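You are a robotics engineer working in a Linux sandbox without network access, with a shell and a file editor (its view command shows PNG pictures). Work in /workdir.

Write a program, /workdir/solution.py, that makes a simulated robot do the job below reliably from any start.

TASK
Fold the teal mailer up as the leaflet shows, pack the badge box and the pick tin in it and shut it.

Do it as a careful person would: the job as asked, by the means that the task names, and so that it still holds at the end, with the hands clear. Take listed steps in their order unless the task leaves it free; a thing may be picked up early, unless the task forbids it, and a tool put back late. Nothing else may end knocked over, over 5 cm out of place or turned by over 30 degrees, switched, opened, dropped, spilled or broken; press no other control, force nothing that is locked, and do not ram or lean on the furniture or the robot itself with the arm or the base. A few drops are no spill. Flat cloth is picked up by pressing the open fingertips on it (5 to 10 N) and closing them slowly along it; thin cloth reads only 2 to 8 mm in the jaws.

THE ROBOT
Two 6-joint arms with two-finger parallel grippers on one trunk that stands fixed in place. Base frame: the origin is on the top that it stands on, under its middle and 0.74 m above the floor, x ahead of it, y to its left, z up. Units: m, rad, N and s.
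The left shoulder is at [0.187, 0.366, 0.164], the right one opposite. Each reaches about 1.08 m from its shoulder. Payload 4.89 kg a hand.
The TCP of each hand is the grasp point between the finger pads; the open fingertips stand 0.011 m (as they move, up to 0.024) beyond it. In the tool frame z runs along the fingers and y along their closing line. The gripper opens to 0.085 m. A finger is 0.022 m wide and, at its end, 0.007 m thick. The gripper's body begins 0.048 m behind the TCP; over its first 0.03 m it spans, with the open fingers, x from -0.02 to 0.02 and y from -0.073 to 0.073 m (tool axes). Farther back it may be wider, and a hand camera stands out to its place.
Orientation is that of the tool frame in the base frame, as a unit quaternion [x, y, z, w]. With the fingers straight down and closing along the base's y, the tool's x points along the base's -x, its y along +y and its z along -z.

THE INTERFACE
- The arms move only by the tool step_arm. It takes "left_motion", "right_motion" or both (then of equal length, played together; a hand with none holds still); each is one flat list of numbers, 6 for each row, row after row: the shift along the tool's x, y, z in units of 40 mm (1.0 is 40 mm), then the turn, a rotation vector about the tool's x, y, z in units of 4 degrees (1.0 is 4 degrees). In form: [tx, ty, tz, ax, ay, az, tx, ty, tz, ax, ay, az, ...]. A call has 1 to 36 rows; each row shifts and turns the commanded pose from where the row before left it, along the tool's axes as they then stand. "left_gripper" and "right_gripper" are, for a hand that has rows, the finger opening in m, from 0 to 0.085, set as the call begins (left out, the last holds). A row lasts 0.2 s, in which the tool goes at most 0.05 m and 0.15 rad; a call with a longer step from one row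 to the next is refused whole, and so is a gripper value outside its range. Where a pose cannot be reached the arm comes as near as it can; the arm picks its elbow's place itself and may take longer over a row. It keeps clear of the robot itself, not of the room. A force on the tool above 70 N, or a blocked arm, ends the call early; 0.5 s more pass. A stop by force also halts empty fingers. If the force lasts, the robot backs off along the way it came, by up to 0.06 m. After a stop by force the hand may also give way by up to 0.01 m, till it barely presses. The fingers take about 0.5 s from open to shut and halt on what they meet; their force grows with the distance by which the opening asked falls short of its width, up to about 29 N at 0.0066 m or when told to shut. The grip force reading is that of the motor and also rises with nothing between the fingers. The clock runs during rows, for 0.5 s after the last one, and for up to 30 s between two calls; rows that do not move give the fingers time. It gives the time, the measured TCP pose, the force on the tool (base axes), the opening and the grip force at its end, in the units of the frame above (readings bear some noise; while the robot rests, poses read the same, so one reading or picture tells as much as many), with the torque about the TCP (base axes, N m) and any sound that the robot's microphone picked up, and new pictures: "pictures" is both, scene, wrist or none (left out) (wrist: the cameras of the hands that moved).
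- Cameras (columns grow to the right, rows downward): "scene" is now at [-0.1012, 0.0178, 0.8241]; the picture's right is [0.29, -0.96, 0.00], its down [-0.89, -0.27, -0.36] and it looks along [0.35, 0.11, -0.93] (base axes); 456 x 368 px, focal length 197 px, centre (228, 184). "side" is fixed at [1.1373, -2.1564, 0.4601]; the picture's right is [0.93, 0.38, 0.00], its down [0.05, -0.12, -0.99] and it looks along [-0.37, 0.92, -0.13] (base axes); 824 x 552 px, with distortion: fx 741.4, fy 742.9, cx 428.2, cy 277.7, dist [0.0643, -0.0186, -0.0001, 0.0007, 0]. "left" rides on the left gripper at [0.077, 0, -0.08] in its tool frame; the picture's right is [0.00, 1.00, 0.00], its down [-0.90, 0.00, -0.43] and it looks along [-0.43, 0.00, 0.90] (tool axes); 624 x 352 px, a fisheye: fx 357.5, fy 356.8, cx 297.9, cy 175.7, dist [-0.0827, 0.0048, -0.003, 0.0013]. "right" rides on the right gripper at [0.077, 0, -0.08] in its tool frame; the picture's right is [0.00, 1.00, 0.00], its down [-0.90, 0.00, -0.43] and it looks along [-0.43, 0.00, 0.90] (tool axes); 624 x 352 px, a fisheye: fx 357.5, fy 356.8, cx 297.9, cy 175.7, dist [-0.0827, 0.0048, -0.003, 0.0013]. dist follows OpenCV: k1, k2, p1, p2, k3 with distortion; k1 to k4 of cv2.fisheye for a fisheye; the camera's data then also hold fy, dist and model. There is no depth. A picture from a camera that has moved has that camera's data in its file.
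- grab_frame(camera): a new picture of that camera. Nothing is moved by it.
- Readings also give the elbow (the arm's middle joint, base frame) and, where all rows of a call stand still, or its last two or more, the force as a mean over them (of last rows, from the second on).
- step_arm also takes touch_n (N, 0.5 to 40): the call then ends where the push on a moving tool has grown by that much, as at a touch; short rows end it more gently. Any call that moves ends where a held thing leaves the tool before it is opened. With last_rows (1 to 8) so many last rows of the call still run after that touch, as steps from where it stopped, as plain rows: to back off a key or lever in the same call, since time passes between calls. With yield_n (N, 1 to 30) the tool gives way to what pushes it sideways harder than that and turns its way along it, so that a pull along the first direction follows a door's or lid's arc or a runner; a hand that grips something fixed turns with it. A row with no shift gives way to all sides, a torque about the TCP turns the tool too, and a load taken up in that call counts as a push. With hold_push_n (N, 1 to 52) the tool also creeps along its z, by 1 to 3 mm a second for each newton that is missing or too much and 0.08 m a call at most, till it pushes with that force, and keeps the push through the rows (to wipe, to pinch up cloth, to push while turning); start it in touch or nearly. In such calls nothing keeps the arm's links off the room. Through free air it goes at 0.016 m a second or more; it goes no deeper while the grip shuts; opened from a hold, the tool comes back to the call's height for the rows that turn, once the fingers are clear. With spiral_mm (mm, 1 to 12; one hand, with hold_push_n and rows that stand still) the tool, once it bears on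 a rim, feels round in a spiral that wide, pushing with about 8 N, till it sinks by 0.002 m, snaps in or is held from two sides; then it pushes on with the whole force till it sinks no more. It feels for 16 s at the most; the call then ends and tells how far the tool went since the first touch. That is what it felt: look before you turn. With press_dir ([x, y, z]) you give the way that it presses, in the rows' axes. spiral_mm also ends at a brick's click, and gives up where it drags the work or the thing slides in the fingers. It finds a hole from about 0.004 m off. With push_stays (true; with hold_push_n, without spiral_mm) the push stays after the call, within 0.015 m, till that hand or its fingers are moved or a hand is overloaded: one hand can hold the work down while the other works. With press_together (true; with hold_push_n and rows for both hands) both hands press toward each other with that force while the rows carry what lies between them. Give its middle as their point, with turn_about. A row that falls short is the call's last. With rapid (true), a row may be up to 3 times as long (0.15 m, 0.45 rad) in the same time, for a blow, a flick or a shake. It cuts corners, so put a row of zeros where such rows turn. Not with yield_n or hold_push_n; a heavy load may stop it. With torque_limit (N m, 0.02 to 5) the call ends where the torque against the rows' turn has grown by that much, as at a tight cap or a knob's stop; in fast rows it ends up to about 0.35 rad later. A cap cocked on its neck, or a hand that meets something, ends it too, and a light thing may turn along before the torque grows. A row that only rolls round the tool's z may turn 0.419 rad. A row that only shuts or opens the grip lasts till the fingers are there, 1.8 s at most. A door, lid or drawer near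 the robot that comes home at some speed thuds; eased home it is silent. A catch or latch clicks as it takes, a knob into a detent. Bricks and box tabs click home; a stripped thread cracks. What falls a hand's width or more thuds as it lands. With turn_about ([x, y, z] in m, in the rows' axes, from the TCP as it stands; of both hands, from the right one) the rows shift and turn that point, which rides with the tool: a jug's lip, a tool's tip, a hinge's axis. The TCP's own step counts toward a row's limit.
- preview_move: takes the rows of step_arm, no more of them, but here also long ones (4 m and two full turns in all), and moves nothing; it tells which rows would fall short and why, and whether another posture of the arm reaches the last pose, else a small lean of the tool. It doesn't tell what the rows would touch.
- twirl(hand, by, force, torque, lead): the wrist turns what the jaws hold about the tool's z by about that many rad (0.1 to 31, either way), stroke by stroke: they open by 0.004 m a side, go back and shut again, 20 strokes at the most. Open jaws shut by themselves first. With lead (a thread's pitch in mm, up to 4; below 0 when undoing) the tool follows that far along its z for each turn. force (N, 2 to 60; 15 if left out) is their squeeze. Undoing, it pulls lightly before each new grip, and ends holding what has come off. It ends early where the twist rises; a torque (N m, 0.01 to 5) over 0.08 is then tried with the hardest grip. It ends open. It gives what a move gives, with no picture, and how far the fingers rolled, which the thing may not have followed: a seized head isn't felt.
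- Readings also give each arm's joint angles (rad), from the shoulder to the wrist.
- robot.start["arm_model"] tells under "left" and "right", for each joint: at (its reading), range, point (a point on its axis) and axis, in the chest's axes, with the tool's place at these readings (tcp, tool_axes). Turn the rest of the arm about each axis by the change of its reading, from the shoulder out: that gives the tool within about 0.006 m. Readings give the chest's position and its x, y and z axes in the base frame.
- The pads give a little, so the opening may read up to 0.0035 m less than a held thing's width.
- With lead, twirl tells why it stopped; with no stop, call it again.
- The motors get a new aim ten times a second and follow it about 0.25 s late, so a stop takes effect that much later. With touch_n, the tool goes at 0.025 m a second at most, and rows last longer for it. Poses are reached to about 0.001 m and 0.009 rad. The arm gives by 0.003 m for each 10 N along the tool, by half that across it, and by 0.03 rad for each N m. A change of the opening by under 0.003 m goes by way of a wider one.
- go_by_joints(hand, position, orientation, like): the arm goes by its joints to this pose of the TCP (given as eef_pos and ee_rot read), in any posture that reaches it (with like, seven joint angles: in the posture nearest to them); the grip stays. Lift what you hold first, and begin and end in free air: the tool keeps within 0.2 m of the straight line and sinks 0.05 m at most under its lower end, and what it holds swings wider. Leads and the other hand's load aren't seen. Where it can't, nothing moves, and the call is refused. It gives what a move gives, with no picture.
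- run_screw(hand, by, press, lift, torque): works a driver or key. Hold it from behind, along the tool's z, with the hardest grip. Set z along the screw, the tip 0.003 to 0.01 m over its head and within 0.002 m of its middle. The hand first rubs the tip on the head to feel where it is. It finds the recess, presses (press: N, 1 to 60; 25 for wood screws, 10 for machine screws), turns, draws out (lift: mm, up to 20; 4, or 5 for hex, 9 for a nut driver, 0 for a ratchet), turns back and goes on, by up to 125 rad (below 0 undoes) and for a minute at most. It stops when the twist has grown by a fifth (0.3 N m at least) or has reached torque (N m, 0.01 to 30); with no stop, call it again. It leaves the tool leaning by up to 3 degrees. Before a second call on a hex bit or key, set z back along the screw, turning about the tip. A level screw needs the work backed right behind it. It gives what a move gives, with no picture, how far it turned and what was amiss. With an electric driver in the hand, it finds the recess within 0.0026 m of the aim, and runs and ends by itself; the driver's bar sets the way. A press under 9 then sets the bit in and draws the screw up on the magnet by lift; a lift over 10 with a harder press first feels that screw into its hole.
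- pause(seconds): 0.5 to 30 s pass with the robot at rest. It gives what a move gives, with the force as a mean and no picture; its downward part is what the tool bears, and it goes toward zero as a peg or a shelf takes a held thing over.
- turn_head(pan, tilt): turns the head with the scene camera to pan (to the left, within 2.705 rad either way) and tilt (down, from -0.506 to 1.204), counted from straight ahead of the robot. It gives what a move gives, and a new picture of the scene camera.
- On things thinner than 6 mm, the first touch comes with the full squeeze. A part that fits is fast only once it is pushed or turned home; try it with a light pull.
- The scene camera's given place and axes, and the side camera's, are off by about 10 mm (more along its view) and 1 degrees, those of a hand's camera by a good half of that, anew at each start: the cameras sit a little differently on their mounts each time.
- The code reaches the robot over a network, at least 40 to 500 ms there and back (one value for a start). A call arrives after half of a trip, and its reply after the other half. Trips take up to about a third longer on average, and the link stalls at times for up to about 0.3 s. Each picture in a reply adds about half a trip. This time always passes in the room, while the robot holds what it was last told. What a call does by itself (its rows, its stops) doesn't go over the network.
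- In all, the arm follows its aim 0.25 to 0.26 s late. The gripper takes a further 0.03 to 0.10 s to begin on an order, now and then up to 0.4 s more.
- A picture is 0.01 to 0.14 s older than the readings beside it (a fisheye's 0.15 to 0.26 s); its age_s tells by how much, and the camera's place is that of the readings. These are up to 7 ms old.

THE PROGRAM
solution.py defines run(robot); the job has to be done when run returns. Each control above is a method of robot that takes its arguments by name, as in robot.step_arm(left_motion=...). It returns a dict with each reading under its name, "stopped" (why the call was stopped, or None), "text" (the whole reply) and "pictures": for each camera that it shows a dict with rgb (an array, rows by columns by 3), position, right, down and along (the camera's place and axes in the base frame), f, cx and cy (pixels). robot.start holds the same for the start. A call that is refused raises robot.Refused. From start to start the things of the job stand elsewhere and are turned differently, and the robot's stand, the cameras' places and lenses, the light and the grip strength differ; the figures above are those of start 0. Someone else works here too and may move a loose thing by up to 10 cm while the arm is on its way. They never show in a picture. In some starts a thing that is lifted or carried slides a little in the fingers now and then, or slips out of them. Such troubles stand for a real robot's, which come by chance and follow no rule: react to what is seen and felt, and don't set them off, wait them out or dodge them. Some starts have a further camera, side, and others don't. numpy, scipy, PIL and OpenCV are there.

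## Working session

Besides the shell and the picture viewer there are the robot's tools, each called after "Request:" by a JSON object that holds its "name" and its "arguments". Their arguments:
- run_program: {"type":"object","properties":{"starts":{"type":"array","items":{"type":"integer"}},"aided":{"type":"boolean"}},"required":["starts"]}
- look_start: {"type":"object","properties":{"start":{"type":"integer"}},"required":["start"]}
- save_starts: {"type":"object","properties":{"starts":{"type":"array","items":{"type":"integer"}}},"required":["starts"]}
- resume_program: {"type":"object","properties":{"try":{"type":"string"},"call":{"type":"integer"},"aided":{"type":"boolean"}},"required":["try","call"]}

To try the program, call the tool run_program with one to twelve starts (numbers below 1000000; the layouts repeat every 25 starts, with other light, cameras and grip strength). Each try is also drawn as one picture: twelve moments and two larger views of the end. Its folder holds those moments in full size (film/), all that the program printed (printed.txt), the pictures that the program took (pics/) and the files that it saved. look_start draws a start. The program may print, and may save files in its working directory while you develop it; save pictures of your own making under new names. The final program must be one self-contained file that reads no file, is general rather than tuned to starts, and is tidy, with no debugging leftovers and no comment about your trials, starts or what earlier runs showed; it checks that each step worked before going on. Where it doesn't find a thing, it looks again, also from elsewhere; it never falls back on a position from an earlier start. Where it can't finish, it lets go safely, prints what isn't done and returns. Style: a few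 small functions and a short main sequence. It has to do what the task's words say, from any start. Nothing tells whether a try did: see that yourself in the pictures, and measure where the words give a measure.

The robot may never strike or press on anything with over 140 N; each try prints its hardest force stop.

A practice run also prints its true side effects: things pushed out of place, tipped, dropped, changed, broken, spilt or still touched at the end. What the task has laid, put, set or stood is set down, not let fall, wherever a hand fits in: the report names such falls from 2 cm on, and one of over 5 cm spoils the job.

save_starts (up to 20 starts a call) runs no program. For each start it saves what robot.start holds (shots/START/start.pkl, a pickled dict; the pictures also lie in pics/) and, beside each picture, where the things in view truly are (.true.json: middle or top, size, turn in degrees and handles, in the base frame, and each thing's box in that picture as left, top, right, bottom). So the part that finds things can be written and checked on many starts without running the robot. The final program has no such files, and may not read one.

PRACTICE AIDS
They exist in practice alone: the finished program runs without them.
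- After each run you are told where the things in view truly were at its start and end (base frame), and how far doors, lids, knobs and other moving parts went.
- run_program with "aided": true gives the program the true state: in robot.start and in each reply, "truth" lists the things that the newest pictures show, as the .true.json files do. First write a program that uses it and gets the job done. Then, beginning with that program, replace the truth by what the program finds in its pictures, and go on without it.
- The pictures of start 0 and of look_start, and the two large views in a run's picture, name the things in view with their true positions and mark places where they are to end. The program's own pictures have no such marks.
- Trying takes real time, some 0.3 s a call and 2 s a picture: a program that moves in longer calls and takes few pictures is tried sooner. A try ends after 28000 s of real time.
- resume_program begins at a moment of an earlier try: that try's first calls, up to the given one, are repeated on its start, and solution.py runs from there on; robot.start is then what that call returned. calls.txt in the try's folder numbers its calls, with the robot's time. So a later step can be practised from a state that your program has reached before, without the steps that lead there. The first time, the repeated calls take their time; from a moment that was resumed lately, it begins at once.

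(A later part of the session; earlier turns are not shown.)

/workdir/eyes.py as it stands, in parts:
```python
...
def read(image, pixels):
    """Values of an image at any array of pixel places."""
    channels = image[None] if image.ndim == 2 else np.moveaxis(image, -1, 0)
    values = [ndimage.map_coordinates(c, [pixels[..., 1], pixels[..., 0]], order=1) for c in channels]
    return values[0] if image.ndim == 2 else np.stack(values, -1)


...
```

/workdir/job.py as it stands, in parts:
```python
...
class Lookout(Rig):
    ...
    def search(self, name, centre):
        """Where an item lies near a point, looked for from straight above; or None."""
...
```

```bash
cd /workdir; cut -c1-230 runs/082_start920/printed.txt | tail -12; n=$(grep " wall" runs/082_start920/printed.txt | head -3 | cut -d' ' -f1 | tr '\n' ' '); echo $n; for k in $n; do awk "/=== call $k\$/{f=1;print;next} /=== call/{f=0} f" runs/082_start920/log.txt | cut -c1-170; done
```

```text
384 wall+ r13 -> 92% (90 2) err(0.5 0.6 0.2) eB-78/81 F=83 B=84 L+
430 wall- r5 [the right hand slid off the card] -> 92% (28 3 54) err(0.7 1.0 0.1) F=83 B=84 eF-=79 eB-=78 t-=16 i-=10
457 wall- r5 [the right hand stopped: stopped in row 4 (right hand): the force on the tool changed by as much as was asked; ] -> 88% (31 2 42) err(0.5 0.4 0.1) i-14/4 t-18/26 eF-80/88 F=83 B=84 eF-=80 eB-=81 o-=44 t-=18 i-=14
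481 slide l22 -> 87% () err(0.5 0.6 0.2) i-14/4 t-18/26 eF-80/88 (0.412 -0.082 -24)
497 wall- r4 [the right hand stopped: stopped in row 4 (right hand): the force on the tool changed by as much as was asked; ] -> 90% (29 3 27) err(0.8 0.8 0.1) i-15/4 t-18/26 eF-81/88 F=83 B=85 eF-=81 eB-=83 o-=45 t-=18 i-=15
523 wall- r6 [the right hand stopped: stopped in row 4 (right hand): the force on the tool changed by as much as was asked; ] -> 90% (42 2 27) err(0.2 1.3 0.1) i-15/4 t-17/26 eF-81/88 F=83 B=84 eF-=81 eB-=85 o-=47 t-=17 i-=15
548 slide l22 -> 87% () err(0.6 0.2 0.2) i-16/4 t-18/26 eF-81/88 (0.355 -0.035 7)
SOUND heard: thud
567 ? r19 NOFIT 3% (0 0 0) err(89.7 22.1 -122.1) eF-81/84 o-86/-2 t-41/8 i-66/45 NOFIT 1% (0 0 0) err(89.6 10.1 -122.0) eF-81/84 o-86/-2 i-66/45 t-41/8 B84/166 NOFIT 2% (0 0 0) err(89.6 10.1 -122.0) eF-81/84 o-86/-2 i-66/45 B84/16
Not done: wall- and what follows.
[the mailer could not be measured]
real 2178 sim 1500 calls 620
329 384 430
=== call 329
r14
  plan 1 ('(-45 5 7)', '(-0.7 -0.7 -0.4)', '(-0.25 -0.25)')
  341 - l (-45 5 11) g0 F(-0 -1 0)  
  342 - l (-45 5 6) g0 F(-10 7 41)  
  343 0 r (44 102 243) g0 F(-1 -0 -1) B=88 
  344 1 r (61 -76 45) g0 F(-0 -0 0)  
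  345 2 r (60 -63 46) g0 F(1 0 0) F=90 
  346 3 r (61 -91 96) g0 F(-1 0 0) F=88 
  348 4 r (224 0 4) g0 F(-0 -1 -1)  
  349 5 r (223 -0 2) g0 F(-0 -0 1)  
  350 6 r (222 -0 1) g0 F(-0 0 1)  
  351 7 r! (217 0 0) g0 F(0 1 -0)  
  352 8 r (217 0 2) g0 F(16 0 1)  
  353 9 r (180 0 51) g0 F(1 0 1) i+=57 t+=12 
  354 10 r (230 1 36) g0 F(0 -1 -0) i+=25 t+=-0 
  357 11 r (225 0 4) g0 F(0 -0 -0)  
  358 12 r (188 1 37) g0 F(0 1 0) eB-=82 i+=39 o+=8 t+=6 
  359 13 r (97 0 61) g0 F(1 -0 -0) eB+=89 F=77 eF+=89 i+=26 o+=89 t+=2 
  360 14 r (76 -0 69) g0 F(-1 -0 4) i+=74 t+=14 M(0 -2 0 0)
  361 15 r (74 0 63) g0 F(2 -6 24) i+=35 o+=85 t+=73 M(0 -2 0 0)
  363 16 r (71 0 63) g0 F(0 -5 25) eF+=93 i+=32 o+=88 t+=75 M(0 -2 0 0)
  364 17 r (106 1 129) g0 F(0 -0 0) eF+=81 i+=38 t+=43 M(0 -2 0 0)
  365 18 r (118 12 54) g85 F(-0 -1 0) eB+=83 o+=38 M(0 -2 0 0)
  366 19 r (51 11 73) g85 F(0 -1 -0) B=85 eB+=89 eF+=89 o+=89 M(0 -2 0 0)
  367 20 r (59 11 67) g66 F(0 0 0)  M(0 -2 0 0)
  368 21 r (66 11 62) g49 F(2 -0 1)  M(0 -2 0 0)
  369 22 r (61 36 42) g48 F(2 -1 -0) eF+=94 i+=63 t+=64 M(0 -2 0 0)
  370 23 r (67 37 37) g38 F(1 -0 2) i+=70 t+=69 M(0 -2 0 0)
  371 24 r (71 37 34) g26 F(1 1 3) i+=86 M(0 -2 0 0)
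  372 25 r (76 37 32) g19 F(-0 -1 -0) F=79 eF+=91 i+=104 t+=62 M(0 -2 0 0)
  373 26 r (79 37 32) g12 F(3 -1 4) i+=113 M(0 -2 0 0)
  374 27 r (80 37 32) g9 F(2 -0 2) i+=117 M(0 -2 0 0)
  375 28 r (80 36 21) g9 F(0 1 36) F=82 i+=108 t+=72 M(0 -2 0 0)
  376 29 r (80 35 92) g26 F(-0 -1 0) eB+=83 eF+=81 i+=65 o+=51 t+=43 M(0 -2 0 0)
-> 84% (9 15 33) err(1.0 0.5 -0.1) i+52/64 t+52/43 eF+87/81
  fit 3.4s true F=82 B=84 tuck=12 eF+=81 eB+=83 o+=51 t+=43 i+=64 eF-=81 eB-=81
  now (0.407 -0.112 -29) F=80 B=83 tuck=13 eF+=87 eB+=83 o+=52 t+=52 i+=52 eF-=79 eB-=78 t=923 cpu=4
=== call 384
r13
  plan 1 ('(-45 5 7)', '(-0.7 -0.7 -0.4)', '(-0.25 -0.25)')
  394 - l (-45 5 11) g0 F(1 -0 0)  
  395 - l (-45 5 6) g0 F(-10 7 42)  
  396 0 r (45 99 245) g0 F(-1 -1 0) B=88 
  397 1 r (60 -74 44) g0 F(-1 0 -0)  
  398 2 r (60 -62 44) g0 F(0 -0 -1) F=91 eF+=87 o+=49 
  399 3 r (59 -91 93) g0 F(-0 0 0) F=88 eF+=85 
  401 4 r (225 -0 4) g0 F(0 0 0)  M(0 -2 -0 0)
  402 5 r (190 -1 38) g0 F(-0 0 -1)  M(0 -2 -0 0)
  403 6 r (98 -0 63) g0 F(2 0 4) eB+=88 eF+=88 o+=78 t+=48 w+=-1 M(0 -2 -0 0)
  404 7 r (77 0 69) g0 F(-0 -0 0) eB+=83 eF+=83 i+=71 o+=48 t+=46 M(0 -2 -0 0)
  405 8 r (75 -1 63) g0 F(-1 -6 19) eB+=86 i+=84 t+=38 M(0 -2 -0 0)
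  407 9 r (71 -0 62) g0 F(-3 -6 19) eB+=106 eF+=105 o+=53 M(0 -2 -0 0)
  408 10 r (107 1 129) g0 F(1 1 1) eF+=84 i+=64 t+=40 M(0 -2 1 0)
  409 11 r (117 11 57) g85 F(0 1 -1) eB+=84 o+=51 
  410 12 r (53 11 73) g85 F(1 0 0) B=85 eB+=89 F=86 eF+=89 o+=88 
  411 13 r (61 10 68) g66 F(-0 1 0)  
  412 14 r (68 10 63) g49 F(0 1 1)  
  413 15 r (62 37 43) g49 F(1 -0 1) i+=77 t+=50 
  414 16 r (68 37 37) g37 F(1 0 0) i+=87 t+=55 
    stopped: stopped in row 2 (right hand): the held thing left the tool; the commanded pose is now the measured one
  416 17 r (72 36 34) g27 F(3 2 1) i+=94 o+=90 t+=59 
  417 18 r (76 35 33) g18 F(2 1 2) i+=103 t+=62 
  418 19 r (79 35 32) g13 F(3 -0 0) i+=111 
  419 20 r (81 35 32) g10 F(4 0 -0) i+=115 t+=65 
    heard: click, click
  420 21 r (81 34 18) g10 F(1 -2 36) i+=90 t+=91 M(2 -2 1 0)
  421 22 r (80 34 94) g26 F(0 0 -0)  M(2 -2 1 0)
-> 92% (90 2) err(0.5 0.6 0.2) eB-78/81
  fit 1.4s true F=85 B=85 tuck=12 eF+=89 eB+=89 o+=90 t+=90 i+=90 eF-=81 eB-=81
  now (0.408 -0.114 -28) F=83 B=84 tuck=13 eF-=79 eB-=78 L+ t=1027 cpu=2
=== call 430
r5
  plan 0 ('(78 -5 63)', '(0.0 1.0 -0.0)', '(0.21 -0.00)')
  439 - l (78 -5 67) g0 F(-1 -0 1)  
  440 - l (82 -5 61) g0 F(0 2 40) i+=87 t+=93 M(-0 -1 0 4)
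  443 0 r (-224 -0 4) g0 F(-0 -0 1)  M(-0 -1 0 4)
  444 1 r (-224 0 2) g0 F(-0 0 0)  M(-0 -1 0 4)
  445 2 r (-223 -0 0) g0 F(0 0 -0)  M(-0 -1 0 4)
  446 3 r! (-222 0 0) g0 F(-1 -0 0)  M(-0 -1 0 4)
  447 4 r (-216 0 -0) g0 F(-14 0 2)  M(1 -2 0 3)
  448 5 r (-169 -0 50) g0 F(-2 -0 1) i-=15 o-=4 t-=56 M(1 -2 0 1)
[the right hand slid off the card]
-> 92% (28 3 54) err(0.7 1.0 0.1)
  fit 3.2s true F=85 B=84 tuck=12 eF+=89 eB+=89 o+=90 t+=93 i+=87 eF-=81 eB-=81
  now (0.407 -0.114 -28) F=83 B=84 tuck=13 eF-=79 eB-=78 t-=16 i-=10 L+ t=1085 cpu=4
```

```bash
cd /workdir; for k in 329 379 455; do awk "/=== call $k\$/{f=1;print;next} /=== call/{f=0} f" runs/082_start103/log.txt | cut -c1-170; done
```

```text
=== call 329
l16
  plan 0 ('(-45 5 7)', '(-0.7 -0.7 -0.4)', '(-0.25 -0.25)')
  338 - r (-45 5 11) g0 F(0 0 -0)  M(0 -2 0 0)
  339 - r (-45 5 6) g0 F(-7 10 43)  M(0 -2 0 0)
  340 0 l (44 102 244) g0 F(1 -0 -1) B=82 eB-=85 M(0 -2 0 0)
  341 1 l (59 -73 44) g0 F(1 -0 1) F=81 M(0 -2 0 0)
  342 2 l (59 -62 45) g0 F(1 -3 -1) F=93 M(0 -2 0 0)
  343 3 l (60 -89 95) g0 F(-0 1 -1) F=88 M(0 -2 0 0)
  345 4 l (224 -0 4) g0 F(1 -1 0)  M(1 -2 0 0)
  346 5 l (224 -0 2) g0 F(0 0 -1)  M(1 -2 0 0)
  347 6 l (222 0 0) g0 F(1 0 0)  M(1 -2 0 0)
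  348 7 l! (218 -0 0) g0 F(0 0 -0)  M(1 -2 0 0)
  349 8 l (218 -1 1) g0 F(15 1 1)  M(1 -3 0 0)
  350 9 l (187 -1 51) g0 F(3 -0 2) i+=51 t+=13 M(0 -3 0 0)
  351 10 l (230 0 36) g0 F(-1 -0 -1) i+=21 t+=-0 M(0 -3 0 0)
  352 11 l (226 1 4) g0 F(1 0 -0)  M(0 -3 0 0)
  353 12 l (189 0 38) g0 F(1 0 0) i+=35 o+=9 t+=7 M(1 -3 0 0)
  354 13 l (98 0 63) g0 F(1 1 -1) eF+=89 i+=22 o+=88 t+=2 M(1 -3 0 0)
  355 14 l (77 0 71) g0 F(-0 -1 5) i+=68 t+=15 M(1 -3 0 0)
  356 15 l (73 0 63) g0 F(-0 3 21) i+=35 t+=79 M(1 -3 0 0)
  358 16 l (69 -0 62) g0 F(-0 3 22) eB+=97 o+=90 M(1 -3 0 0)
  359 17 l (106 -0 130) g0 F(-0 -0 -0) eB+=91 t+=45 M(1 -3 0 0)
  360 18 l (117 11 56) g85 F(-0 0 1) eF+=84 i+=47 o+=41 t+=56 M(1 -3 0 0)
  361 19 l (53 12 73) g85 F(-0 -0 0) F=85 eF+=89 i+=37 o+=89 t+=45 M(1 -3 0 0)
  362 20 l (60 11 69) g67 F(0 1 0)  M(1 -3 0 0)
  363 21 l (67 12 64) g48 F(0 -1 0)  M(1 -3 0 0)
  364 22 l (61 38 44) g48 F(1 0 1) i+=56 t+=68 M(1 -3 0 0)
  365 23 l (67 37 38) g37 F(2 -0 1) eB+=95 eF+=92 i+=66 o+=91 t+=72 M(1 -3 0 0)
  366 24 l (72 38 36) g28 F(0 1 3) i+=78 M(1 -3 0 0)
  367 25 l (76 37 34) g18 F(3 -0 5) i+=93 M(1 -3 0 0)
  368 26 l (79 37 34) g14 F(-1 2 4) eB+=90 eF+=90 i+=102 M(1 -3 0 0)
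  369 27 l (81 37 34) g10 F(3 2 7) i+=111 t+=69 M(1 -3 0 0)
  370 28 l (81 36 21) g10 F(5 2 35) i+=107 t+=73 M(1 -3 0 0)
  371 29 l (82 37 95) g26 F(0 1 -0)  M(1 -4 0 0)
-> 95% (32 15 0) err(-0.3 1.8 -0.2) t+85/72 eF+81/90 i+67/106
  fit 3.1s true F=84 B=81 tuck=11 eF+=90 eB+=90 o+=90 t+=72 i+=106 eF-=83 eB-=84
  now (0.289 0.096 84) F=82 B=81 tuck=13 eF+=81 eB+=89 o+=90 t+=85 i+=67 eF-=81 eB-=82 t=866 cpu=4
=== call 379
l16
  plan 0 ('(-45 5 7)', '(-0.7 -0.7 -0.4)', '(-0.25 -0.25)')
  389 - r (-45 6 10) g0 F(-0 -0 0)  M(0 -2 -0 0)
  390 - r (-45 5 6) g0 F(-6 9 42)  
  391 0 l (117 10 55) g85 F(0 1 0)  
  392 1 l (52 10 74) g85 F(0 -0 0)  
  393 2 l (60 10 68) g66 F(1 -1 0) F=84 i+=62 o+=88 t+=46 
  394 3 l (68 11 63) g49 F(1 1 0)  M(1 -2 -0 0)
  395 4 l (62 36 43) g49 F(1 0 0) i+=74 t+=53 M(1 -2 -0 0)
  396 5 l (67 36 37) g37 F(3 0 2) i+=82 o+=90 t+=58 M(1 -2 -0 0)
  397 6 l (72 37 34) g27 F(1 -0 1) i+=89 t+=64 M(1 -2 -0 0)
    stopped: stopped in row 2 (left hand): the held thing left the tool; the commanded pose is now the measured one
  399 7 l (76 36 32) g20 F(1 -2 1) i+=98 t+=67 M(1 -2 -0 0)
  400 8 l (80 36 32) g10 F(5 1 1) i+=110 M(1 -2 -0 0)
  401 9 l (81 36 32) g9 F(4 1 1) i+=112 M(1 -2 -0 0)
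  402 10 l (81 34 20) g10 F(3 1 34) i+=107 t+=73 M(1 -2 -0 0)
  403 11 l (81 36 94) g26 F(0 -0 -0) eB+=88 eF+=84 i+=65 o+=52 t+=46 M(1 -2 -0 0)
-> 92% (6 16 34) err(-0.0 1.3 -0.1) i+52/65 t+54/46
  fit 3.2s true F=82 B=81 tuck=11 eF+=84 o+=52 t+=46 i+=65 eF-=83 eB-=84
  now (0.290 0.096 84) F=81 B=81 tuck=13 eF+=81 eB+=91 o+=54 t+=54 i+=52 eF-=81 eB-=82 t=919 cpu=4
=== call 455
l16
  plan 0 ('(-45 5 7)', '(-0.7 -0.7 -0.4)', '(-0.25 -0.25)')
  465 - r (-45 5 11) g0 F(-1 -0 -0)  
  466 - r (-45 5 6) g0 F(-6 8 41)  
  467 0 l (44 100 245) g0 F(0 0 0) B=88 
  468 1 l (60 -75 44) g0 F(-1 -0 -0)  
  469 2 l (59 -63 45) g0 F(0 -1 0) F=91 eF+=87 M(1 -2 -0 0)
  470 3 l (59 -91 95) g0 F(0 0 -0) eB-=81 F=88 eF+=85 M(1 -2 -0 0)
  472 4 l (225 0 4) g0 F(0 1 -0)  M(1 -2 -0 0)
  473 5 l (190 0 39) g0 F(0 1 0)  M(1 -2 -0 0)
  474 6 l (97 -0 64) g0 F(3 2 7) i+=59 o+=67 t+=58 M(1 -2 -0 0)
  475 7 l (77 0 70) g0 F(0 0 0) i+=69 o+=49 t+=46 M(1 -2 -0 0)
  476 8 l (73 0 62) g0 F(1 4 20) eB+=100 eF+=100 i+=83 o+=52 t+=38 M(1 -2 -0 0)
  478 9 l (69 -0 62) g0 F(-2 3 19) eB+=124 eF+=124 o+=56 M(1 -3 -0 0)
  479 10 l (108 1 130) g0 F(0 -0 -0) i+=66 t+=41 M(1 -3 1 0)
  480 11 l (117 11 56) g85 F(0 -0 -1) eB+=91 eF+=84 o+=52 M(1 -3 1 0)
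  481 12 l (53 11 74) g85 F(1 1 0) eF+=89 o+=89 M(1 -3 1 0)
  482 13 l (60 11 69) g66 F(1 -0 0)  M(1 -3 1 0)
  483 14 l (67 11 64) g49 F(1 1 0) F=86 M(1 -3 1 0)
  484 15 l (62 36 43) g49 F(0 0 0) i+=75 t+=51 M(1 -3 1 0)
  485 16 l (67 37 39) g37 F(3 -0 2) i+=82 t+=56 M(1 -3 1 0)
  486 17 l (72 37 35) g26 F(4 -1 3) i+=92 t+=62 M(1 -3 1 0)
  487 18 l (76 37 33) g18 F(3 -1 2) i+=100 t+=66 M(1 -3 1 0)
  488 19 l (79 37 33) g12 F(3 0 0) i+=108 M(1 -3 1 0)
  489 20 l (81 37 33) g10 F(4 2 4) i+=111 t+=69 M(1 -3 1 0)
    heard: click, click
  490 21 l (81 35 18) g10 F(4 2 35) i+=92 t+=88 M(1 -3 1 0)
  491 22 l (82 37 95) g26 F(0 -0 -1)  M(1 -3 1 0)
-> 95% (97 2) err(-0.3 1.7 0.0) eF-80/83
  fit 1.6s true F=86 B=86 tuck=11 eF+=89 eB+=89 o+=90 t+=88 i+=92 eF-=83 eB-=80
  now (0.293 0.097 85) F=84 B=86 tuck=13 eF-=80 eB-=78 L+ t=1090 cpu=3
```

```bash
cd /workdir; cat > tmp/w1.py <<'E'
import glob,re,sys
for d in sorted(glob.glob(sys.argv[1])):
    P=open(d+'/printed.txt').read().splitlines(); L=open(d+'/log.txt').read().split('=== call '); A={}; steps={p.split()[0]:p.split()[1] for p in P if re.match(r'\d+ ',p)}
    for b in L[1:]:
        ls=b.splitlines(); st=steps.get(ls[0],'?'); m=st[-1]; first=None; hist=[]; click=0
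        for l in ls:
            if 'heard' in l: click+=l.count('click')
            if l.startswith('  now'): continue
            if l.startswith('  fit') or re.match(r'\s+\d+ \S+ [lr]',l):
                for k,v in re.findall(r'(\S+)=(-?\d+)',l): A[k]=int(v)
                if first is None: first=dict(A)
                g=re.match(r'\s+\d+ (\d+) [lr]!? \((\S+) (\S+) (\S+)\) g(\d+) F\((\S+) (\S+) (\S+)\)',l)
                if g: hist.append((g.groups(),dict(A)))
        if st.startswith('wall'):
            k=[i for i,h in enumerate(hist) if int(h[0][7])>30 and int(h[0][3])<25]
            if not k: print(d[9:],ls[0],st,'aborted'); continue
            k=k[0]; a,z=hist[k-1][1],hist[k][1]; o='-' if m=='+' else '+'
            print(f"{d[9:]:10s}{ls[0]:4s}",st,'2nd' if first.get('t'+o,0)>80 else '1st',f"n={len(hist):2d} ears {first.get('eF'+m)} {first.get('eB'+m)} FB0 {first.get('F')} {first.get('B')} | before F={a['F']} B={a['B']} t={a['t'+m]} i={a['i'+m]} g{hist[k-1][0][4]} | after F={z['F']} B={z['B']} t={z['t'+m]} tip",*hist[k][0][1:4],'clicks',click)
E
python tmp/w1.py 'runs/08[0-2]_*'
```

```text
start0    290  wall- 1st n=30 ears 78 81 FB0 74 76 | before F=83 B=82 t=70 i=110 g9 | after F=83 B=82 t=86 tip -82 34 19 clicks 2
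start0    383  wall+ 2nd n=26 ears 82 80 FB0 83 83 | before F=85 B=84 t=71 i=103 g12 | after F=85 B=84 t=92 tip 81 35 19 clicks 2
start1    295  wall- 1st n=30 ears 75 81 FB0 74 73 | before F=82 B=82 t=69 i=111 g9 | after F=82 B=82 t=84 tip -81 34 19 clicks 2
start1    388  wall+ 2nd n=26 ears 90 82 FB0 83 83 | before F=84 B=84 t=71 i=110 g10 | after F=84 B=84 t=93 tip 79 34 18 clicks 2
start2    248  wall+ 1st n=30 ears 89 81 FB0 79 72 | before F=88 B=82 t=72 i=108 g9 | after F=88 B=82 t=89 tip 79 34 20 clicks 2
start2    300  wall- 2nd n=26 ears 76 81 FB0 87 83 | before F=87 B=84 t=74 i=108 g9 | after F=87 B=84 t=93 tip -79 35 19 clicks 2
start20   295  wall+ 1st n=30 ears 91 77 FB0 78 84 | before F=88 B=79 t=68 i=114 g9 | after F=88 B=82 t=80 tip 81 35 20 clicks 2
start4    325  wall+ 1st n=30 ears 89 82 FB0 74 77 | before F=84 B=83 t=70 i=110 g9 | after F=84 B=83 t=85 tip 81 34 18 clicks 2
start4    378  wall- 2nd n=26 ears 87 84 FB0 83 84 | before F=83 B=84 t=72 i=108 g10 | after F=83 B=84 t=92 tip -78 34 18 clicks 2
start1024 300 wall+ aborted
start1024 351  wall+ 1st n=23 ears 83 90 FB0 84 86 | before F=86 B=86 t=71 i=110 g10 | after F=86 B=86 t=85 tip 80 35 21 clicks 2
start1024 393 wall- aborted
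start1024 442  wall- 2nd n=19 ears 87 84 FB0 86 86 | before F=86 B=86 t=71 i=109 g10 | after F=86 B=86 t=91 tip -79 35 20 clicks 2
start103  329  wall+ 1st n=30 ears 84 91 FB0 76 70 | before F=85 B=82 t=69 i=111 g10 | after F=85 B=82 t=73 tip 81 36 21 clicks 0
start103  379  wall+ 1st n=12 ears 90 90 FB0 84 81 | before F=84 B=81 t=67 i=112 g9 | after F=84 B=81 t=73 tip 81 34 20 clicks 0
start103  411  wall+ 1st n=23 ears 84 88 FB0 82 81 | before F=86 B=81 t=67 i=113 g9 | after F=86 B=81 t=72 tip 81 36 21 clicks 0
start103  455  wall+ 1st n=23 ears 84 88 FB0 84 81 | before F=86 B=88 t=69 i=111 g10 | after F=86 B=88 t=88 tip 81 35 18 clicks 2
start103  499  wall- 2nd n=26 ears 83 80 FB0 86 86 | before F=86 B=86 t=69 i=111 g9 | after F=86 B=86 t=92 tip -79 34 18 clicks 2
start1106 274  wall+ 1st n=30 ears 83 80 FB0 71 74 | before F=84 B=83 t=68 i=112 g9 | after F=84 B=83 t=87 tip 81 33 19 clicks 2
start1106 331  wall- 2nd n=26 ears 86 83 FB0 84 84 | before F=84 B=85 t=78 i=101 g10 | after F=84 B=85 t=93 tip -79 33 18 clicks 2
start1213 281  wall- 1st n=30 ears 76 80 FB0 84 74 | before F=82 B=81 t=68 i=112 g10 | after F=82 B=81 t=72 tip -82 35 21 clicks 0
start1213 333  wall- 1st n=23 ears 85 80 FB0 82 82 | before F=86 B=85 t=70 i=111 g10 | after F=86 B=85 t=89 tip -82 34 18 clicks 2
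start1213 417  wall+ 2nd n=26 ears 92 80 FB0 86 83 | before F=86 B=83 t=69 i=111 g10 | after F=86 B=83 t=93 tip 79 35 18 clicks 2
start309 306 wall- aborted
start309  378  wall+ 1st n=26 ears 92 81 FB0 83 83 | before F=84 B=84 t=69 i=111 g10 | after F=84 B=84 t=84 tip 80 35 21 clicks 2
start410  287  wall- 1st n=30 ears 78 82 FB0 78 73 | before F=82 B=82 t=72 i=108 g10 | after F=82 B=82 t=86 tip -79 34 18 clicks 2
start410 359 wall+ aborted
start410  407  wall+ 2nd n=19 ears 87 83 FB0 85 86 | before F=85 B=86 t=74 i=97 g15 | after F=85 B=86 t=72 tip 80 36 20 clicks 0
start410  447  wall+ 2nd n=19 ears 87 83 FB0 86 85 | before F=86 B=85 t=73 i=109 g10 | after F=86 B=85 t=94 tip 80 34 17 clicks 2
start511  343  wall- 1st n=30 ears 77 81 FB0 79 70 | before F=83 B=82 t=70 i=109 g10 | after F=83 B=82 t=82 tip -82 35 19 clicks 2
start511 416 wall+ aborted
start511  465  wall+ 2nd n=19 ears 88 82 FB0 85 85 | before F=85 B=85 t=71 i=109 g10 | after F=85 B=85 t=93 tip 80 34 18 clicks 2
start617  315  wall+ 1st n=30 ears 77 80 FB0 81 74 | before F=82 B=81 t=69 i=111 g9 | after F=82 B=83 t=83 tip 81 34 19 clicks 2
start617  388  wall- 2nd n=26 ears 84 80 FB0 83 83 | before F=84 B=83 t=80 i=88 g16 | after F=84 B=83 t=90 tip -80 34 20 clicks 2
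start718  326  wall+ 1st n=30 ears 66 84 FB0 87 75 | before F=81 B=83 t=69 i=110 g10 | after F=81 B=83 t=73 tip 81 36 23 clicks 0
start718  383  wall+ 1st n=23 ears 84 84 FB0 82 82 | before F=87 B=85 t=66 i=112 g9 | after F=87 B=85 t=82 tip 81 36 22 clicks 2
start718 447 wall- aborted
start819  287  wall- 1st n=30 ears 88 82 FB0 78 74 | before F=88 B=85 t=70 i=110 g10 | after F=88 B=85 t=87 tip -80 35 20 clicks 2
start819  355  wall+ 2nd n=26 ears 81 81 FB0 86 84 | before F=86 B=84 t=76 i=104 g10 | after F=86 B=84 t=91 tip 80 35 20 clicks 2
start920  329  wall+ 1st n=30 ears 63 83 FB0 84 70 | before F=79 B=85 t=62 i=117 g9 | after F=82 B=85 t=72 tip 80 36 21 clicks 0
start920  384  wall+ 1st n=23 ears 81 83 FB0 82 84 | before F=86 B=85 t=65 i=115 g10 | after F=86 B=85 t=91 tip 81 34 18 clicks 2
start920 430 wall- aborted
start920 457 wall- aborted
start920 497 wall- aborted
start920 523 wall- aborted
```

```bash
cd /workdir; python - <<'E'
import glob,re
for d in sorted(glob.glob('runs/08[0-2]_*')):
    P=open(d+'/printed.txt').read().splitlines(); L=open(d+'/log.txt').read().split('=== call '); steps={p.split()[0]:p for p in P if re.match(r'\d+ ',p)}
    for b in L[1:]:
        ls=b.splitlines(); p=steps.get(ls[0],'? ?')
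        if len(ls)>5 and re.search(r"plan \d+ \('\(\S+ \S+ 6\d\)",ls[2]):
            h=[l for l in ls if re.match(r'\s+\d+ - ',l)]
            if len(h)>1 and (p.split()[1].startswith('wall') or 'M(' in h[1] and int(h[1].rstrip(')').split()[-1])>0): print(d[9:],*p.split()[:3],re.sub("[',]",'',ls[2][9:]),'|',re.sub(r'\S+=\S+ ?','',h[1][10:]),'ABORT' if '[' in p else '')
E
```

```text
start0 383 wall+ l22 ((-80 -5 66) (-0.7 0.7 0.2) (-0.00 -0.29)) | (-79 -5 63) g0 F(-5 10 42)  
start1 388 wall+ l28 ((-80 -5 66) (-0.7 0.7 0.2) (-0.00 -0.29)) | (-79 -5 62) g0 F(-5 8 42)  
start2 300 wall- r40 ((80 -15 64) (1.0 0.0 0.0) (-0.00 -0.29)) | (78 -16 61) g0 F(1 9 41)  M(-2 -2 -0 0) 
start20 349 ? r3 ((80 -5 63) (0.0 1.0 -0.0) (0.21 -0.00)) | (84 -6 61) g0 F(-0 2 40) M(-1 0 -0 4) ABORT
start4 378 wall- r24 ((80 -15 66) (1.0 0.0 0.0) (-0.00 -0.54)) | (80 -15 62) g0 F(-1 10 41)  
start1024 393 wall- r38 ((78 -5 66) (1.0 0.0 -0.2) (0.20 -0.29)) | (77 -5 63) g0 F(6 8 42)   
start1024 442 wall- r39 ((78 -5 66) (1.0 0.0 -0.2) (0.20 -0.29)) | (77 -5 62) g0 F(4 7 40)   
start103 499 wall- r32 ((78 -15 64) (1.0 0.0 0.0) (-0.00 -0.29)) | (78 -15 61) g0 F(-2 10 42) M(0 -2 0 1) 
start1106 331 wall- r30 ((78 -5 66) (0.7 0.7 0.2) (-0.00 -0.29)) | (78 -7 62) g0 F(-0 9 40)  
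start1213 417 wall+ l28 ((-78 -5 66) (-0.7 0.7 0.2) (-0.00 -0.29)) | (-78 -5 62) g0 F(-0 9 38)  
start309 378 wall+ l27 ((-78 -5 66) (-0.7 0.7 0.2) (-0.00 -0.29)) | (-77 -5 63) g0 F(-5 7 38) M(2 -2 1 0) 
start410 359 wall+ l25 ((-78 -5 66) (-0.7 0.7 0.2) (-0.00 -0.29)) | (-77 -5 62) g0 F(-3 9 40) M(3 -1 0 0) 
start410 407 wall+ l22 ((-78 -5 66) (-0.7 0.7 0.2) (-0.00 -0.29)) | (-76 -6 61) g0 F(-4 9 39)  M(2 -1 -0 0) 
start410 447 wall+ l20 ((-78 -5 66) (-0.7 0.7 0.2) (-0.00 -0.29)) | (-76 -5 61) g0 F(-4 9 39)  M(2 -0 -1 0) 
start511 416 wall+ l22 ((-78 -5 66) (-0.7 0.7 0.2) (-0.00 -0.29)) | (-78 -5 62) g0 F(-1 9 38)  
start511 465 wall+ l22 ((-78 -5 66) (-0.7 0.7 0.2) (-0.00 -0.29)) | (-78 -5 61) g0 F(-1 10 39)   
start617 388 wall- r26 ((78 -15 64) (1.0 0.0 0.0) (-0.00 -0.29)) | (77 -15 61) g0 F(4 7 42)  
start718 447 wall- l23 ((78 -15 65) (0.7 -0.7 -0.1) (0.21 -0.00)) | (76 -15 62) g0 F(7 1 41)   
start819 355 wall+ l14 ((-78 -5 66) (-0.7 0.7 0.2) (-0.00 -0.29)) | (-77 -5 61) g0 F(0 10 39)  
start920 430 wall- r5 ((78 -5 63) (0.0 1.0 -0.0) (0.21 -0.00)) | (82 -5 61) g0 F(0 2 40) M(-0 -1 0 4) ABORT
start920 457 wall- r5 ((78 -5 63) (0.0 1.0 -0.0) (0.21 -0.00)) | (82 -6 61) g0 F(1 0 38)  M(-0 -2 0 4) ABORT
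start920 497 wall- r4 ((78 -5 63) (0.0 1.0 -0.0) (0.21 -0.00)) | (83 -5 61) g0 F(0 2 40)  M(0 -0 -0 4) ABORT
start920 523 wall- r6 ((78 -5 63) (0.0 1.0 -0.0) (0.21 -0.00)) | (82 -5 61) g0 F(1 2 40)  M(0 -1 0 4) ABORT
start920 567 ? r19 ((78 -5 63) (0.0 1.0 -0.0) (0.21 -0.00)) | (82 -6 61) g0 F(1 7 40)  M(-1 -1 -0 3) 
```

```bash
cd /workdir; show(){ awk "/=== call $2\$/{f=1;print;next} /=== call/{f=0} f" runs/082_start$1/log.txt | cut -c1-150 | head -${3:-40}; }; show 1024 300 22; show 410 359 20; show 511 416 20; show 920 457 12
```

```text
=== call 300
l16
  plan 0 ('(-45 5 7)', '(-0.7 -0.7 -0.4)', '(-0.25 -0.25)')
  308 - r (-45 5 11) g0 F(-1 -0 0)  M(2 -1 0 0)
  309 - r (-45 4 6) g0 F(-0 10 41)  M(2 -1 0 0)
  310 0 l (44 102 246) g0 F(-0 -0 0) B=88 M(2 -1 0 0)
  311 1 l (61 -75 47) g0 F(-1 0 0)  M(2 -1 0 0)
  312 2 l (61 -63 46) g0 F(-0 0 1) F=90 M(1 -2 0 0)
  313 3 l (61 -91 96) g0 F(0 -0 -0)  M(1 -2 0 0)
  316 4 l (224 -0 4) g0 F(1 0 -0)  M(1 -2 0 0)
  317 5 l (224 -0 1) g0 F(0 -1 -0)  M(1 -2 0 0)
  318 6 l (222 -1 0) g0 F(0 1 1)  M(1 -2 0 0)
  319 7 l! (219 -0 0) g0 F(-1 1 0)  M(1 -2 0 0)
  320 8 l (218 0 0) g0 F(15 -1 3)  
  321 9 l (188 0 52) g0 F(4 -0 5) i+=52 t+=10 
  322 10 l (230 -1 35) g0 F(0 -0 -1) i+=22 t+=-0 
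  323 11 l (226 0 4) g0 F(0 0 -0)  
  324 12 l (190 -1 38) g0 F(2 0 -1) i+=37 o+=8 t+=6 
  325 13 l (97 -0 62) g0 F(1 -0 1) F=86 eF+=89 i+=23 o+=88 t+=2 M(0 -2 1 0)
  326 14 l (77 -1 72) g0 F(-0 -2 5) i+=63 t+=15 M(0 -2 1 0)
  327 15 l (72 -1 62) g0 F(-0 -1 12) i+=38 t+=86 M(0 -2 1 0)
  329 16 l (69 -1 61) g0 F(-0 -1 16) i+=35 t+=96 M(0 -2 1 0)
=== call 359
l25
  plan 0 ('(-78 -5 66)', '(-0.7 0.7 0.2)', '(-0.00 -0.29)')
  368 - r (-78 -5 69) g0 F(-0 0 1) o+=-3 M(3 -1 0 1)
  369 - r (-77 -5 62) g0 F(-3 9 40) eB-=91 eF-=91 i-=91 o+=-0 t-=88 M(3 -1 0 0)
  372 0 l (223 0 4) g0 F(0 -0 0) F=84 i-=89 t-=91 M(3 -1 0 0)
  373 1 l (224 0 2) g0 F(0 -0 -0)  M(3 -1 0 0)
  374 2 l (222 0 0) g0 F(0 -1 0)  M(3 -1 0 0)
  375 3 l! (220 1 0) g0 F(1 -1 0) B=85 i-=87 t-=93 M(3 -1 0 0)
  376 4 l (220 1 0) g0 F(15 2 1)  M(3 -1 0 0)
  377 5 l (187 -0 51) g0 F(2 -1 1) i+=52 t+=13 M(2 -2 0 0)
  378 6 l (230 -0 36) g0 F(1 0 -0) i+=22 t+=0 M(2 -2 0 0)
  380 7 l (226 0 3) g0 F(0 -0 0)  M(2 -2 0 0)
  381 8 l (189 -0 38) g0 F(1 -1 -1) i+=35 o+=11 t+=6 M(2 -2 0 0)
  382 9 l (97 -0 62) g0 F(2 -0 0) eB+=90 eF+=90 i+=23 o+=90 t+=2 M(2 -2 0 0)
  383 10 l (76 -1 71) g0 F(-1 -1 4) i+=53 i-=85 t+=27 M(1 -2 0 0)
  384 11 l (72 -0 61) g0 F(-1 5 18) i+=27 t+=94 M(1 -2 0 0)
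  386 12 l (70 -1 61) g0 F(4 1 17) eB+=92 eF+=94 M(1 -2 0 0)
  387 13 l (106 1 130) g0 F(-0 -0 0) t+=54 M(1 -2 0 0)
  388 14 l (117 12 55) g85 F(1 -0 1) eB+=83 eF+=87 i+=34 o+=40 t+=70 M(1 -2 0 0)
=== call 416
l22
  plan 0 ('(-78 -5 66)', '(-0.7 0.7 0.2)', '(-0.00 -0.29)')
  427 - r (-78 -4 71) g0 F(-0 1 -0)  
  428 - r (-78 -5 62) g0 F(-1 9 38) i-=92 t-=88 
  431 0 l (223 -1 5) g0 F(-0 0 -1) i-=90 t-=91 
  432 1 l (223 -0 2) g0 F(-1 -0 -0)  
  433 2 l (221 -0 2) g0 F(0 -0 0)  
  434 3 l! (217 -1 1) g0 F(1 -0 -1) B=85 F=85 i-=86 t-=94 
  435 4 l (215 0 1) g0 F(18 0 2)  M(-2 -1 0 0)
  436 5 l (184 -1 52) g0 F(3 1 2) i+=53 t+=12 M(-2 -2 0 0)
  437 6 l (229 -0 36) g0 F(0 -0 0) i+=23 t+=-0 M(-2 -2 0 0)
  438 7 l (226 1 4) g0 F(-0 -0 -0)  M(-2 -2 0 0)
  439 8 l (188 -0 38) g0 F(1 1 0) i+=37 o+=7 t+=7 M(-2 -2 0 0)
  440 9 l (98 0 63) g0 F(2 -0 -0) eB+=89 i+=24 o+=86 t+=2 M(-2 -2 0 0)
  441 10 l (76 -0 72) g0 F(-1 -1 5) i+=61 o+=90 t+=15 M(-2 -2 0 0)
  442 11 l (71 -0 61) g0 F(1 2 15) i+=36 o+=88 t+=90 M(-2 -2 0 0)
  444 12 l (69 -0 61) g0 F(-1 -1 17) o+=90 t+=94 M(-2 -2 0 0)
  445 13 l (105 0 130) g0 F(0 -1 -1) t+=54 M(-2 -2 0 0)
  446 14 l (116 10 55) g85 F(0 0 -1) eB+=82 i+=40 o+=49 t+=61 M(-2 -2 0 0)
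=== call 457
r5
  plan 0 ('(78 -5 63)', '(0.0 1.0 -0.0)', '(0.21 -0.00)')
  466 - l (78 -6 67) g0 F(-0 -0 -0) i-=2 o-=-0 t-=24 
  467 - l (82 -6 61) g0 F(1 0 38)  M(-0 -2 0 4)
  469 0 r (-225 0 3) g0 F(-0 0 -0)  M(-0 -2 0 4)
  470 1 r (-188 -1 38) g0 F(0 0 0) i-=5 o-=4 t-=31 M(0 -1 0 4)
  471 2 r (-97 -1 62) g0 F(-1 -1 0) eB-=88 eF-=88 o-=82 t-=25 M(-0 -4 1 6)
  472 3 r! (-85 -1 81) g0 F(-5 -1 2) eB-=119 eF-=120 i+=85 o-=92 t-=29 M(-0 -6 3 7)
[the right hand stopped: stopped in row 4 (right hand): the force on the tool changed by as much as was asked; ]
-> 88% (31 2 42) err(0.5 0.4 0.1) i-14/4 t-18/26 eF-80/88
  fit 3.2s true F=85 B=86 tuck=11 eF+=89 o+=90 t+=94 i+=85 eF-=88 t-=26 i-=4
```

```bash
cd /workdir; show(){ awk "/=== call $2\$/{f=1;print;next} /=== call/{f=0} f" runs/082_start$1/log.txt | cut -c1-150 | tail -n +${3:-1} | head -${4:-40}; }; show 1024 300 23; show 410 359 20; show 511 416 21; show 1024 393 19; show 410 407 12
```

```text
  330 17 l (107 0 130) g0 F(1 0 0) t+=55 M(0 -2 1 0)
  331 18 l (119 10 55) g85 F(1 1 0) eF+=83 i+=40 o+=50 t+=61 M(0 -2 1 0)
  332 19 l (53 11 74) g85 F(1 0 -0) eF+=89 i+=36 o+=87 t+=55 M(0 -2 1 0)
  333 20 l (61 11 68) g66 F(1 -1 2)  M(0 -2 1 0)
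  334 21 l (69 11 64) g49 F(2 0 -1)  M(0 -2 1 0)
  335 22 l (62 37 43) g49 F(1 1 1) i+=49 t+=77 M(0 -2 1 0)
  336 23 l (68 37 38) g36 F(-0 0 -0) i+=56 o+=89 t+=84 M(0 -2 1 0)
    stopped: stopped in row 2 (left hand): the held thing left the tool; the commanded pose is now the measured one
  338 24 l (71 36 35) g28 F(-0 -0 2) eB+=90 i+=61 t+=91 M(0 -2 1 0)
  339 25 l (75 36 33) g20 F(-0 2 7) i+=70 M(0 -2 1 0)
  340 26 l (76 36 34) g18 F(-8 2 4) i+=82 t+=84 M(0 -2 1 0)
  341 27 l (78 36 35) g15 F(-5 2 9) i+=96 t+=75 M(0 -2 1 0)
  342 28 l (78 36 34) g14 F(0 7 37) i+=101 t+=72 M(0 -2 1 0)
  343 29 l (82 40 94) g26 F(1 0 -0) i+=57 o+=51 t+=55 M(0 -2 1 0)
-> 90% (13 3 25) err(-0.7 1.1 -0.1) i+80/57 t+43/55 eF+79/83
  fit 3.8s true F=84 B=86 tuck=12 eF+=83 o+=51 t+=55 i+=57 eF-=87 eB-=80
  now (0.301 -0.137 101) F=82 B=87 tuck=13 eF+=79 eB+=90 o+=51 t+=43 i+=80 eF-=84 eB-=78 t=861 cpu=5
  388 14 l (117 12 55) g85 F(1 -0 1) eB+=83 eF+=87 i+=34 o+=40 t+=70 M(1 -2 0 0)
  389 15 l (51 11 73) g85 F(1 1 0) eB+=90 eF+=90 i+=26 o+=90 t+=54 M(1 -2 0 0)
  390 16 l (60 11 68) g67 F(1 0 -0)  
  391 17 l (67 11 64) g49 F(1 1 -1)  
  392 18 l (61 37 43) g49 F(1 1 -1) i+=40 t+=84 
  393 19 l (66 37 38) g38 F(2 1 2) i+=44 t+=92 
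  394 20 l (72 37 35) g27 F(6 1 5) eB+=92 eF+=92 i+=57 t+=94 
  395 21 l (75 37 35) g21 F(1 1 6) i+=66 
  396 22 l (77 37 35) g19 F(-6 4 8) eB+=89 eF+=89 i+=75 t+=89 
  397 23 l (77 37 34) g18 F(-4 3 9) i+=80 t+=86 
  398 24 l (77 36 30) g19 F(-3 5 32)  
  399 25 l (81 39 94) g26 F(0 0 0) eB+=83 i+=45 o+=51 t+=55 
-> 93% (12 15 20) err(-0.6 0.2 0.1) i+67/45 t+58/55
  fit 3.2s true F=85 B=86 tuck=12 eF+=87 t+=55 i+=45 eF-=89 o-=90 t-=95 i-=84
  now (0.227 0.005 81) F=83 B=85 tuck=13 eF+=86 eB+=81 o+=52 t+=58 i+=67 L- t=904 cpu=4
  447 15 l (51 11 74) g85 F(1 -0 -1) eB+=89 i+=36 o+=86 t+=54 M(-2 -2 0 0)
  448 16 l (59 12 68) g66 F(1 -0 0)  M(-2 -2 0 0)
  449 17 l (67 11 63) g49 F(1 1 -1)  M(-2 -2 0 0)
  450 18 l (61 38 43) g49 F(0 2 2) i+=50 t+=77 M(-2 -1 0 0)
  451 19 l (66 37 38) g37 F(-0 -0 1) i+=55 t+=85 M(-2 -1 0 0)
  452 20 l (70 37 35) g27 F(-1 -0 1) i+=62 o+=88 t+=91 M(-2 -1 0 0)
  453 21 l (73 37 34) g20 F(-4 1 5) i+=68 t+=94 M(-2 -1 0 0)
  454 22 l (75 36 35) g18 F(-10 -0 1) i+=80 t+=86 
  455 23 l (76 36 35) g16 F(-7 1 5) i+=88 t+=80 
  456 24 l (76 36 35) g16 F(-6 4 33)  
  457 25 l (80 39 92) g26 F(-1 -1 1) eB+=82 i+=50 o+=51 t+=55 M(-1 -2 0 0)
-> 91% (6 15 31) err(0.2 1.4 0.1)
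  fit 3.0s true F=85 B=85 tuck=12 eF+=88 t+=55 i+=50 eF-=89 o-=90 t-=93
  now (0.288 -0.104 100) F=83 B=84 tuck=13 eF+=86 eB+=80 o+=52 t+=55 i+=48 L- t=1024 cpu=4
  421 13 r (-106 0 130) g0 F(0 -1 0) t-=55 M(-0 -3 -0 0)
  422 14 r (-116 11 56) g85 F(-0 -0 -0) eB-=83 eF-=87 i-=40 o-=49 t-=60 M(-0 -3 -0 0)
  423 15 r (-52 10 74) g85 F(-1 -0 1) eB-=89 eF-=89 i-=38 o-=88 t-=55 M(-0 -3 -0 0)
  424 16 r (-60 11 69) g66 F(-1 1 -0)  M(-0 -3 -0 0)
  425 17 r (-68 10 64) g49 F(-1 -0 0)  M(-0 -3 -0 0)
  426 18 r (-61 35 43) g49 F(-1 -1 1) i-=50 t-=76 M(-0 -3 -0 0)
  427 19 r (-66 35 38) g41 F(-1 -0 1) i-=55 t-=82 M(-0 -3 -0 0)
    stopped: stopped in row 2 (right hand): the held thing left the tool; the commanded pose is now the measured one
  429 20 r (-71 36 35) g27 F(-0 0 2) i-=61 t-=92 M(-0 -3 -0 0)
  430 21 r (-75 36 34) g20 F(3 2 6) i-=68 t-=94 M(-0 -3 -0 0)
  431 22 r (-76 36 34) g17 F(8 0 10) i-=84 t-=83 M(-0 -3 -0 0)
  432 23 r (-76 36 34) g17 F(10 -1 8)  M(-0 -3 -0 0)
  433 24 r (-76 36 34) g17 F(11 1 37)  M(-0 -3 -0 0)
  434 25 r (-78 38 94) g26 F(1 1 -0) eB-=84 i-=48 o-=51 t-=56 M(-0 -3 -0 0)
-> 89% (9 15 28) err(-1.2 1.6 0.0) i-43/48 t-58/55 eF-83/87
  fit 3.4s true F=86 B=86 tuck=12 eF+=89 o+=90 t+=86 i+=94 eF-=87 t-=55 i-=48
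  now (0.305 -0.138 101) F=83 B=86 tuck=13 eF-=83 eB-=79 o-=52 t-=58 i-=43 L+ t=1038 cpu=4
  427 6 l (105 2 130) g0 F(0 -1 -1) i+=45 t+=55 M(2 -1 -0 0)
  428 7 l (117 13 54) g85 F(-1 1 0) eB+=83 eF+=87 o+=52 M(2 -1 -0 0)
  429 8 l (52 13 73) g85 F(1 -1 -0) eB+=90 eF+=90 o+=90 M(2 -1 -0 0)
  430 9 l (60 13 69) g67 F(2 -1 1)  M(2 -1 -0 0)
  431 10 l (67 13 63) g49 F(1 1 0)  
  432 11 l (62 38 43) g49 F(1 -0 1) i+=56 t+=70 M(2 -1 -0 0)
  433 12 l (67 38 38) g38 F(1 0 1) i+=62 t+=76 
  434 13 l (72 38 35) g27 F(1 -0 1) i+=68 t+=84 
  435 14 l (75 39 34) g20 F(1 -0 5) i+=75 t+=88 
  436 15 l (78 38 34) g18 F(-2 2 3) i+=85 t+=82 M(2 0 1 0)
  437 16 l (79 38 34) g15 F(-1 4 7) i+=97 t+=74 M(2 0 -0 0)
  438 17 l (80 36 20) g14 F(0 5 35) i+=103 t+=72 M(2 -1 -0 0)
  439 18 l (80 38 94) g26 F(-0 0 -1) eB+=83 i+=58 o+=51 t+=55 M(2 -1 -0 0)
-> 95% (13 17 34) err(-0.8 0.6 0.3) i+67/58 t+45/55
  fit 3.3s true F=86 B=85 tuck=12 eF+=87 t+=55 i+=58 eF-=89 o-=90 t-=93 i-=86
  now (0.227 0.005 82) F=84 B=85 tuck=14 eF+=86 eB+=81 o+=52 t+=45 i+=67 L- t=978 cpu=4
```

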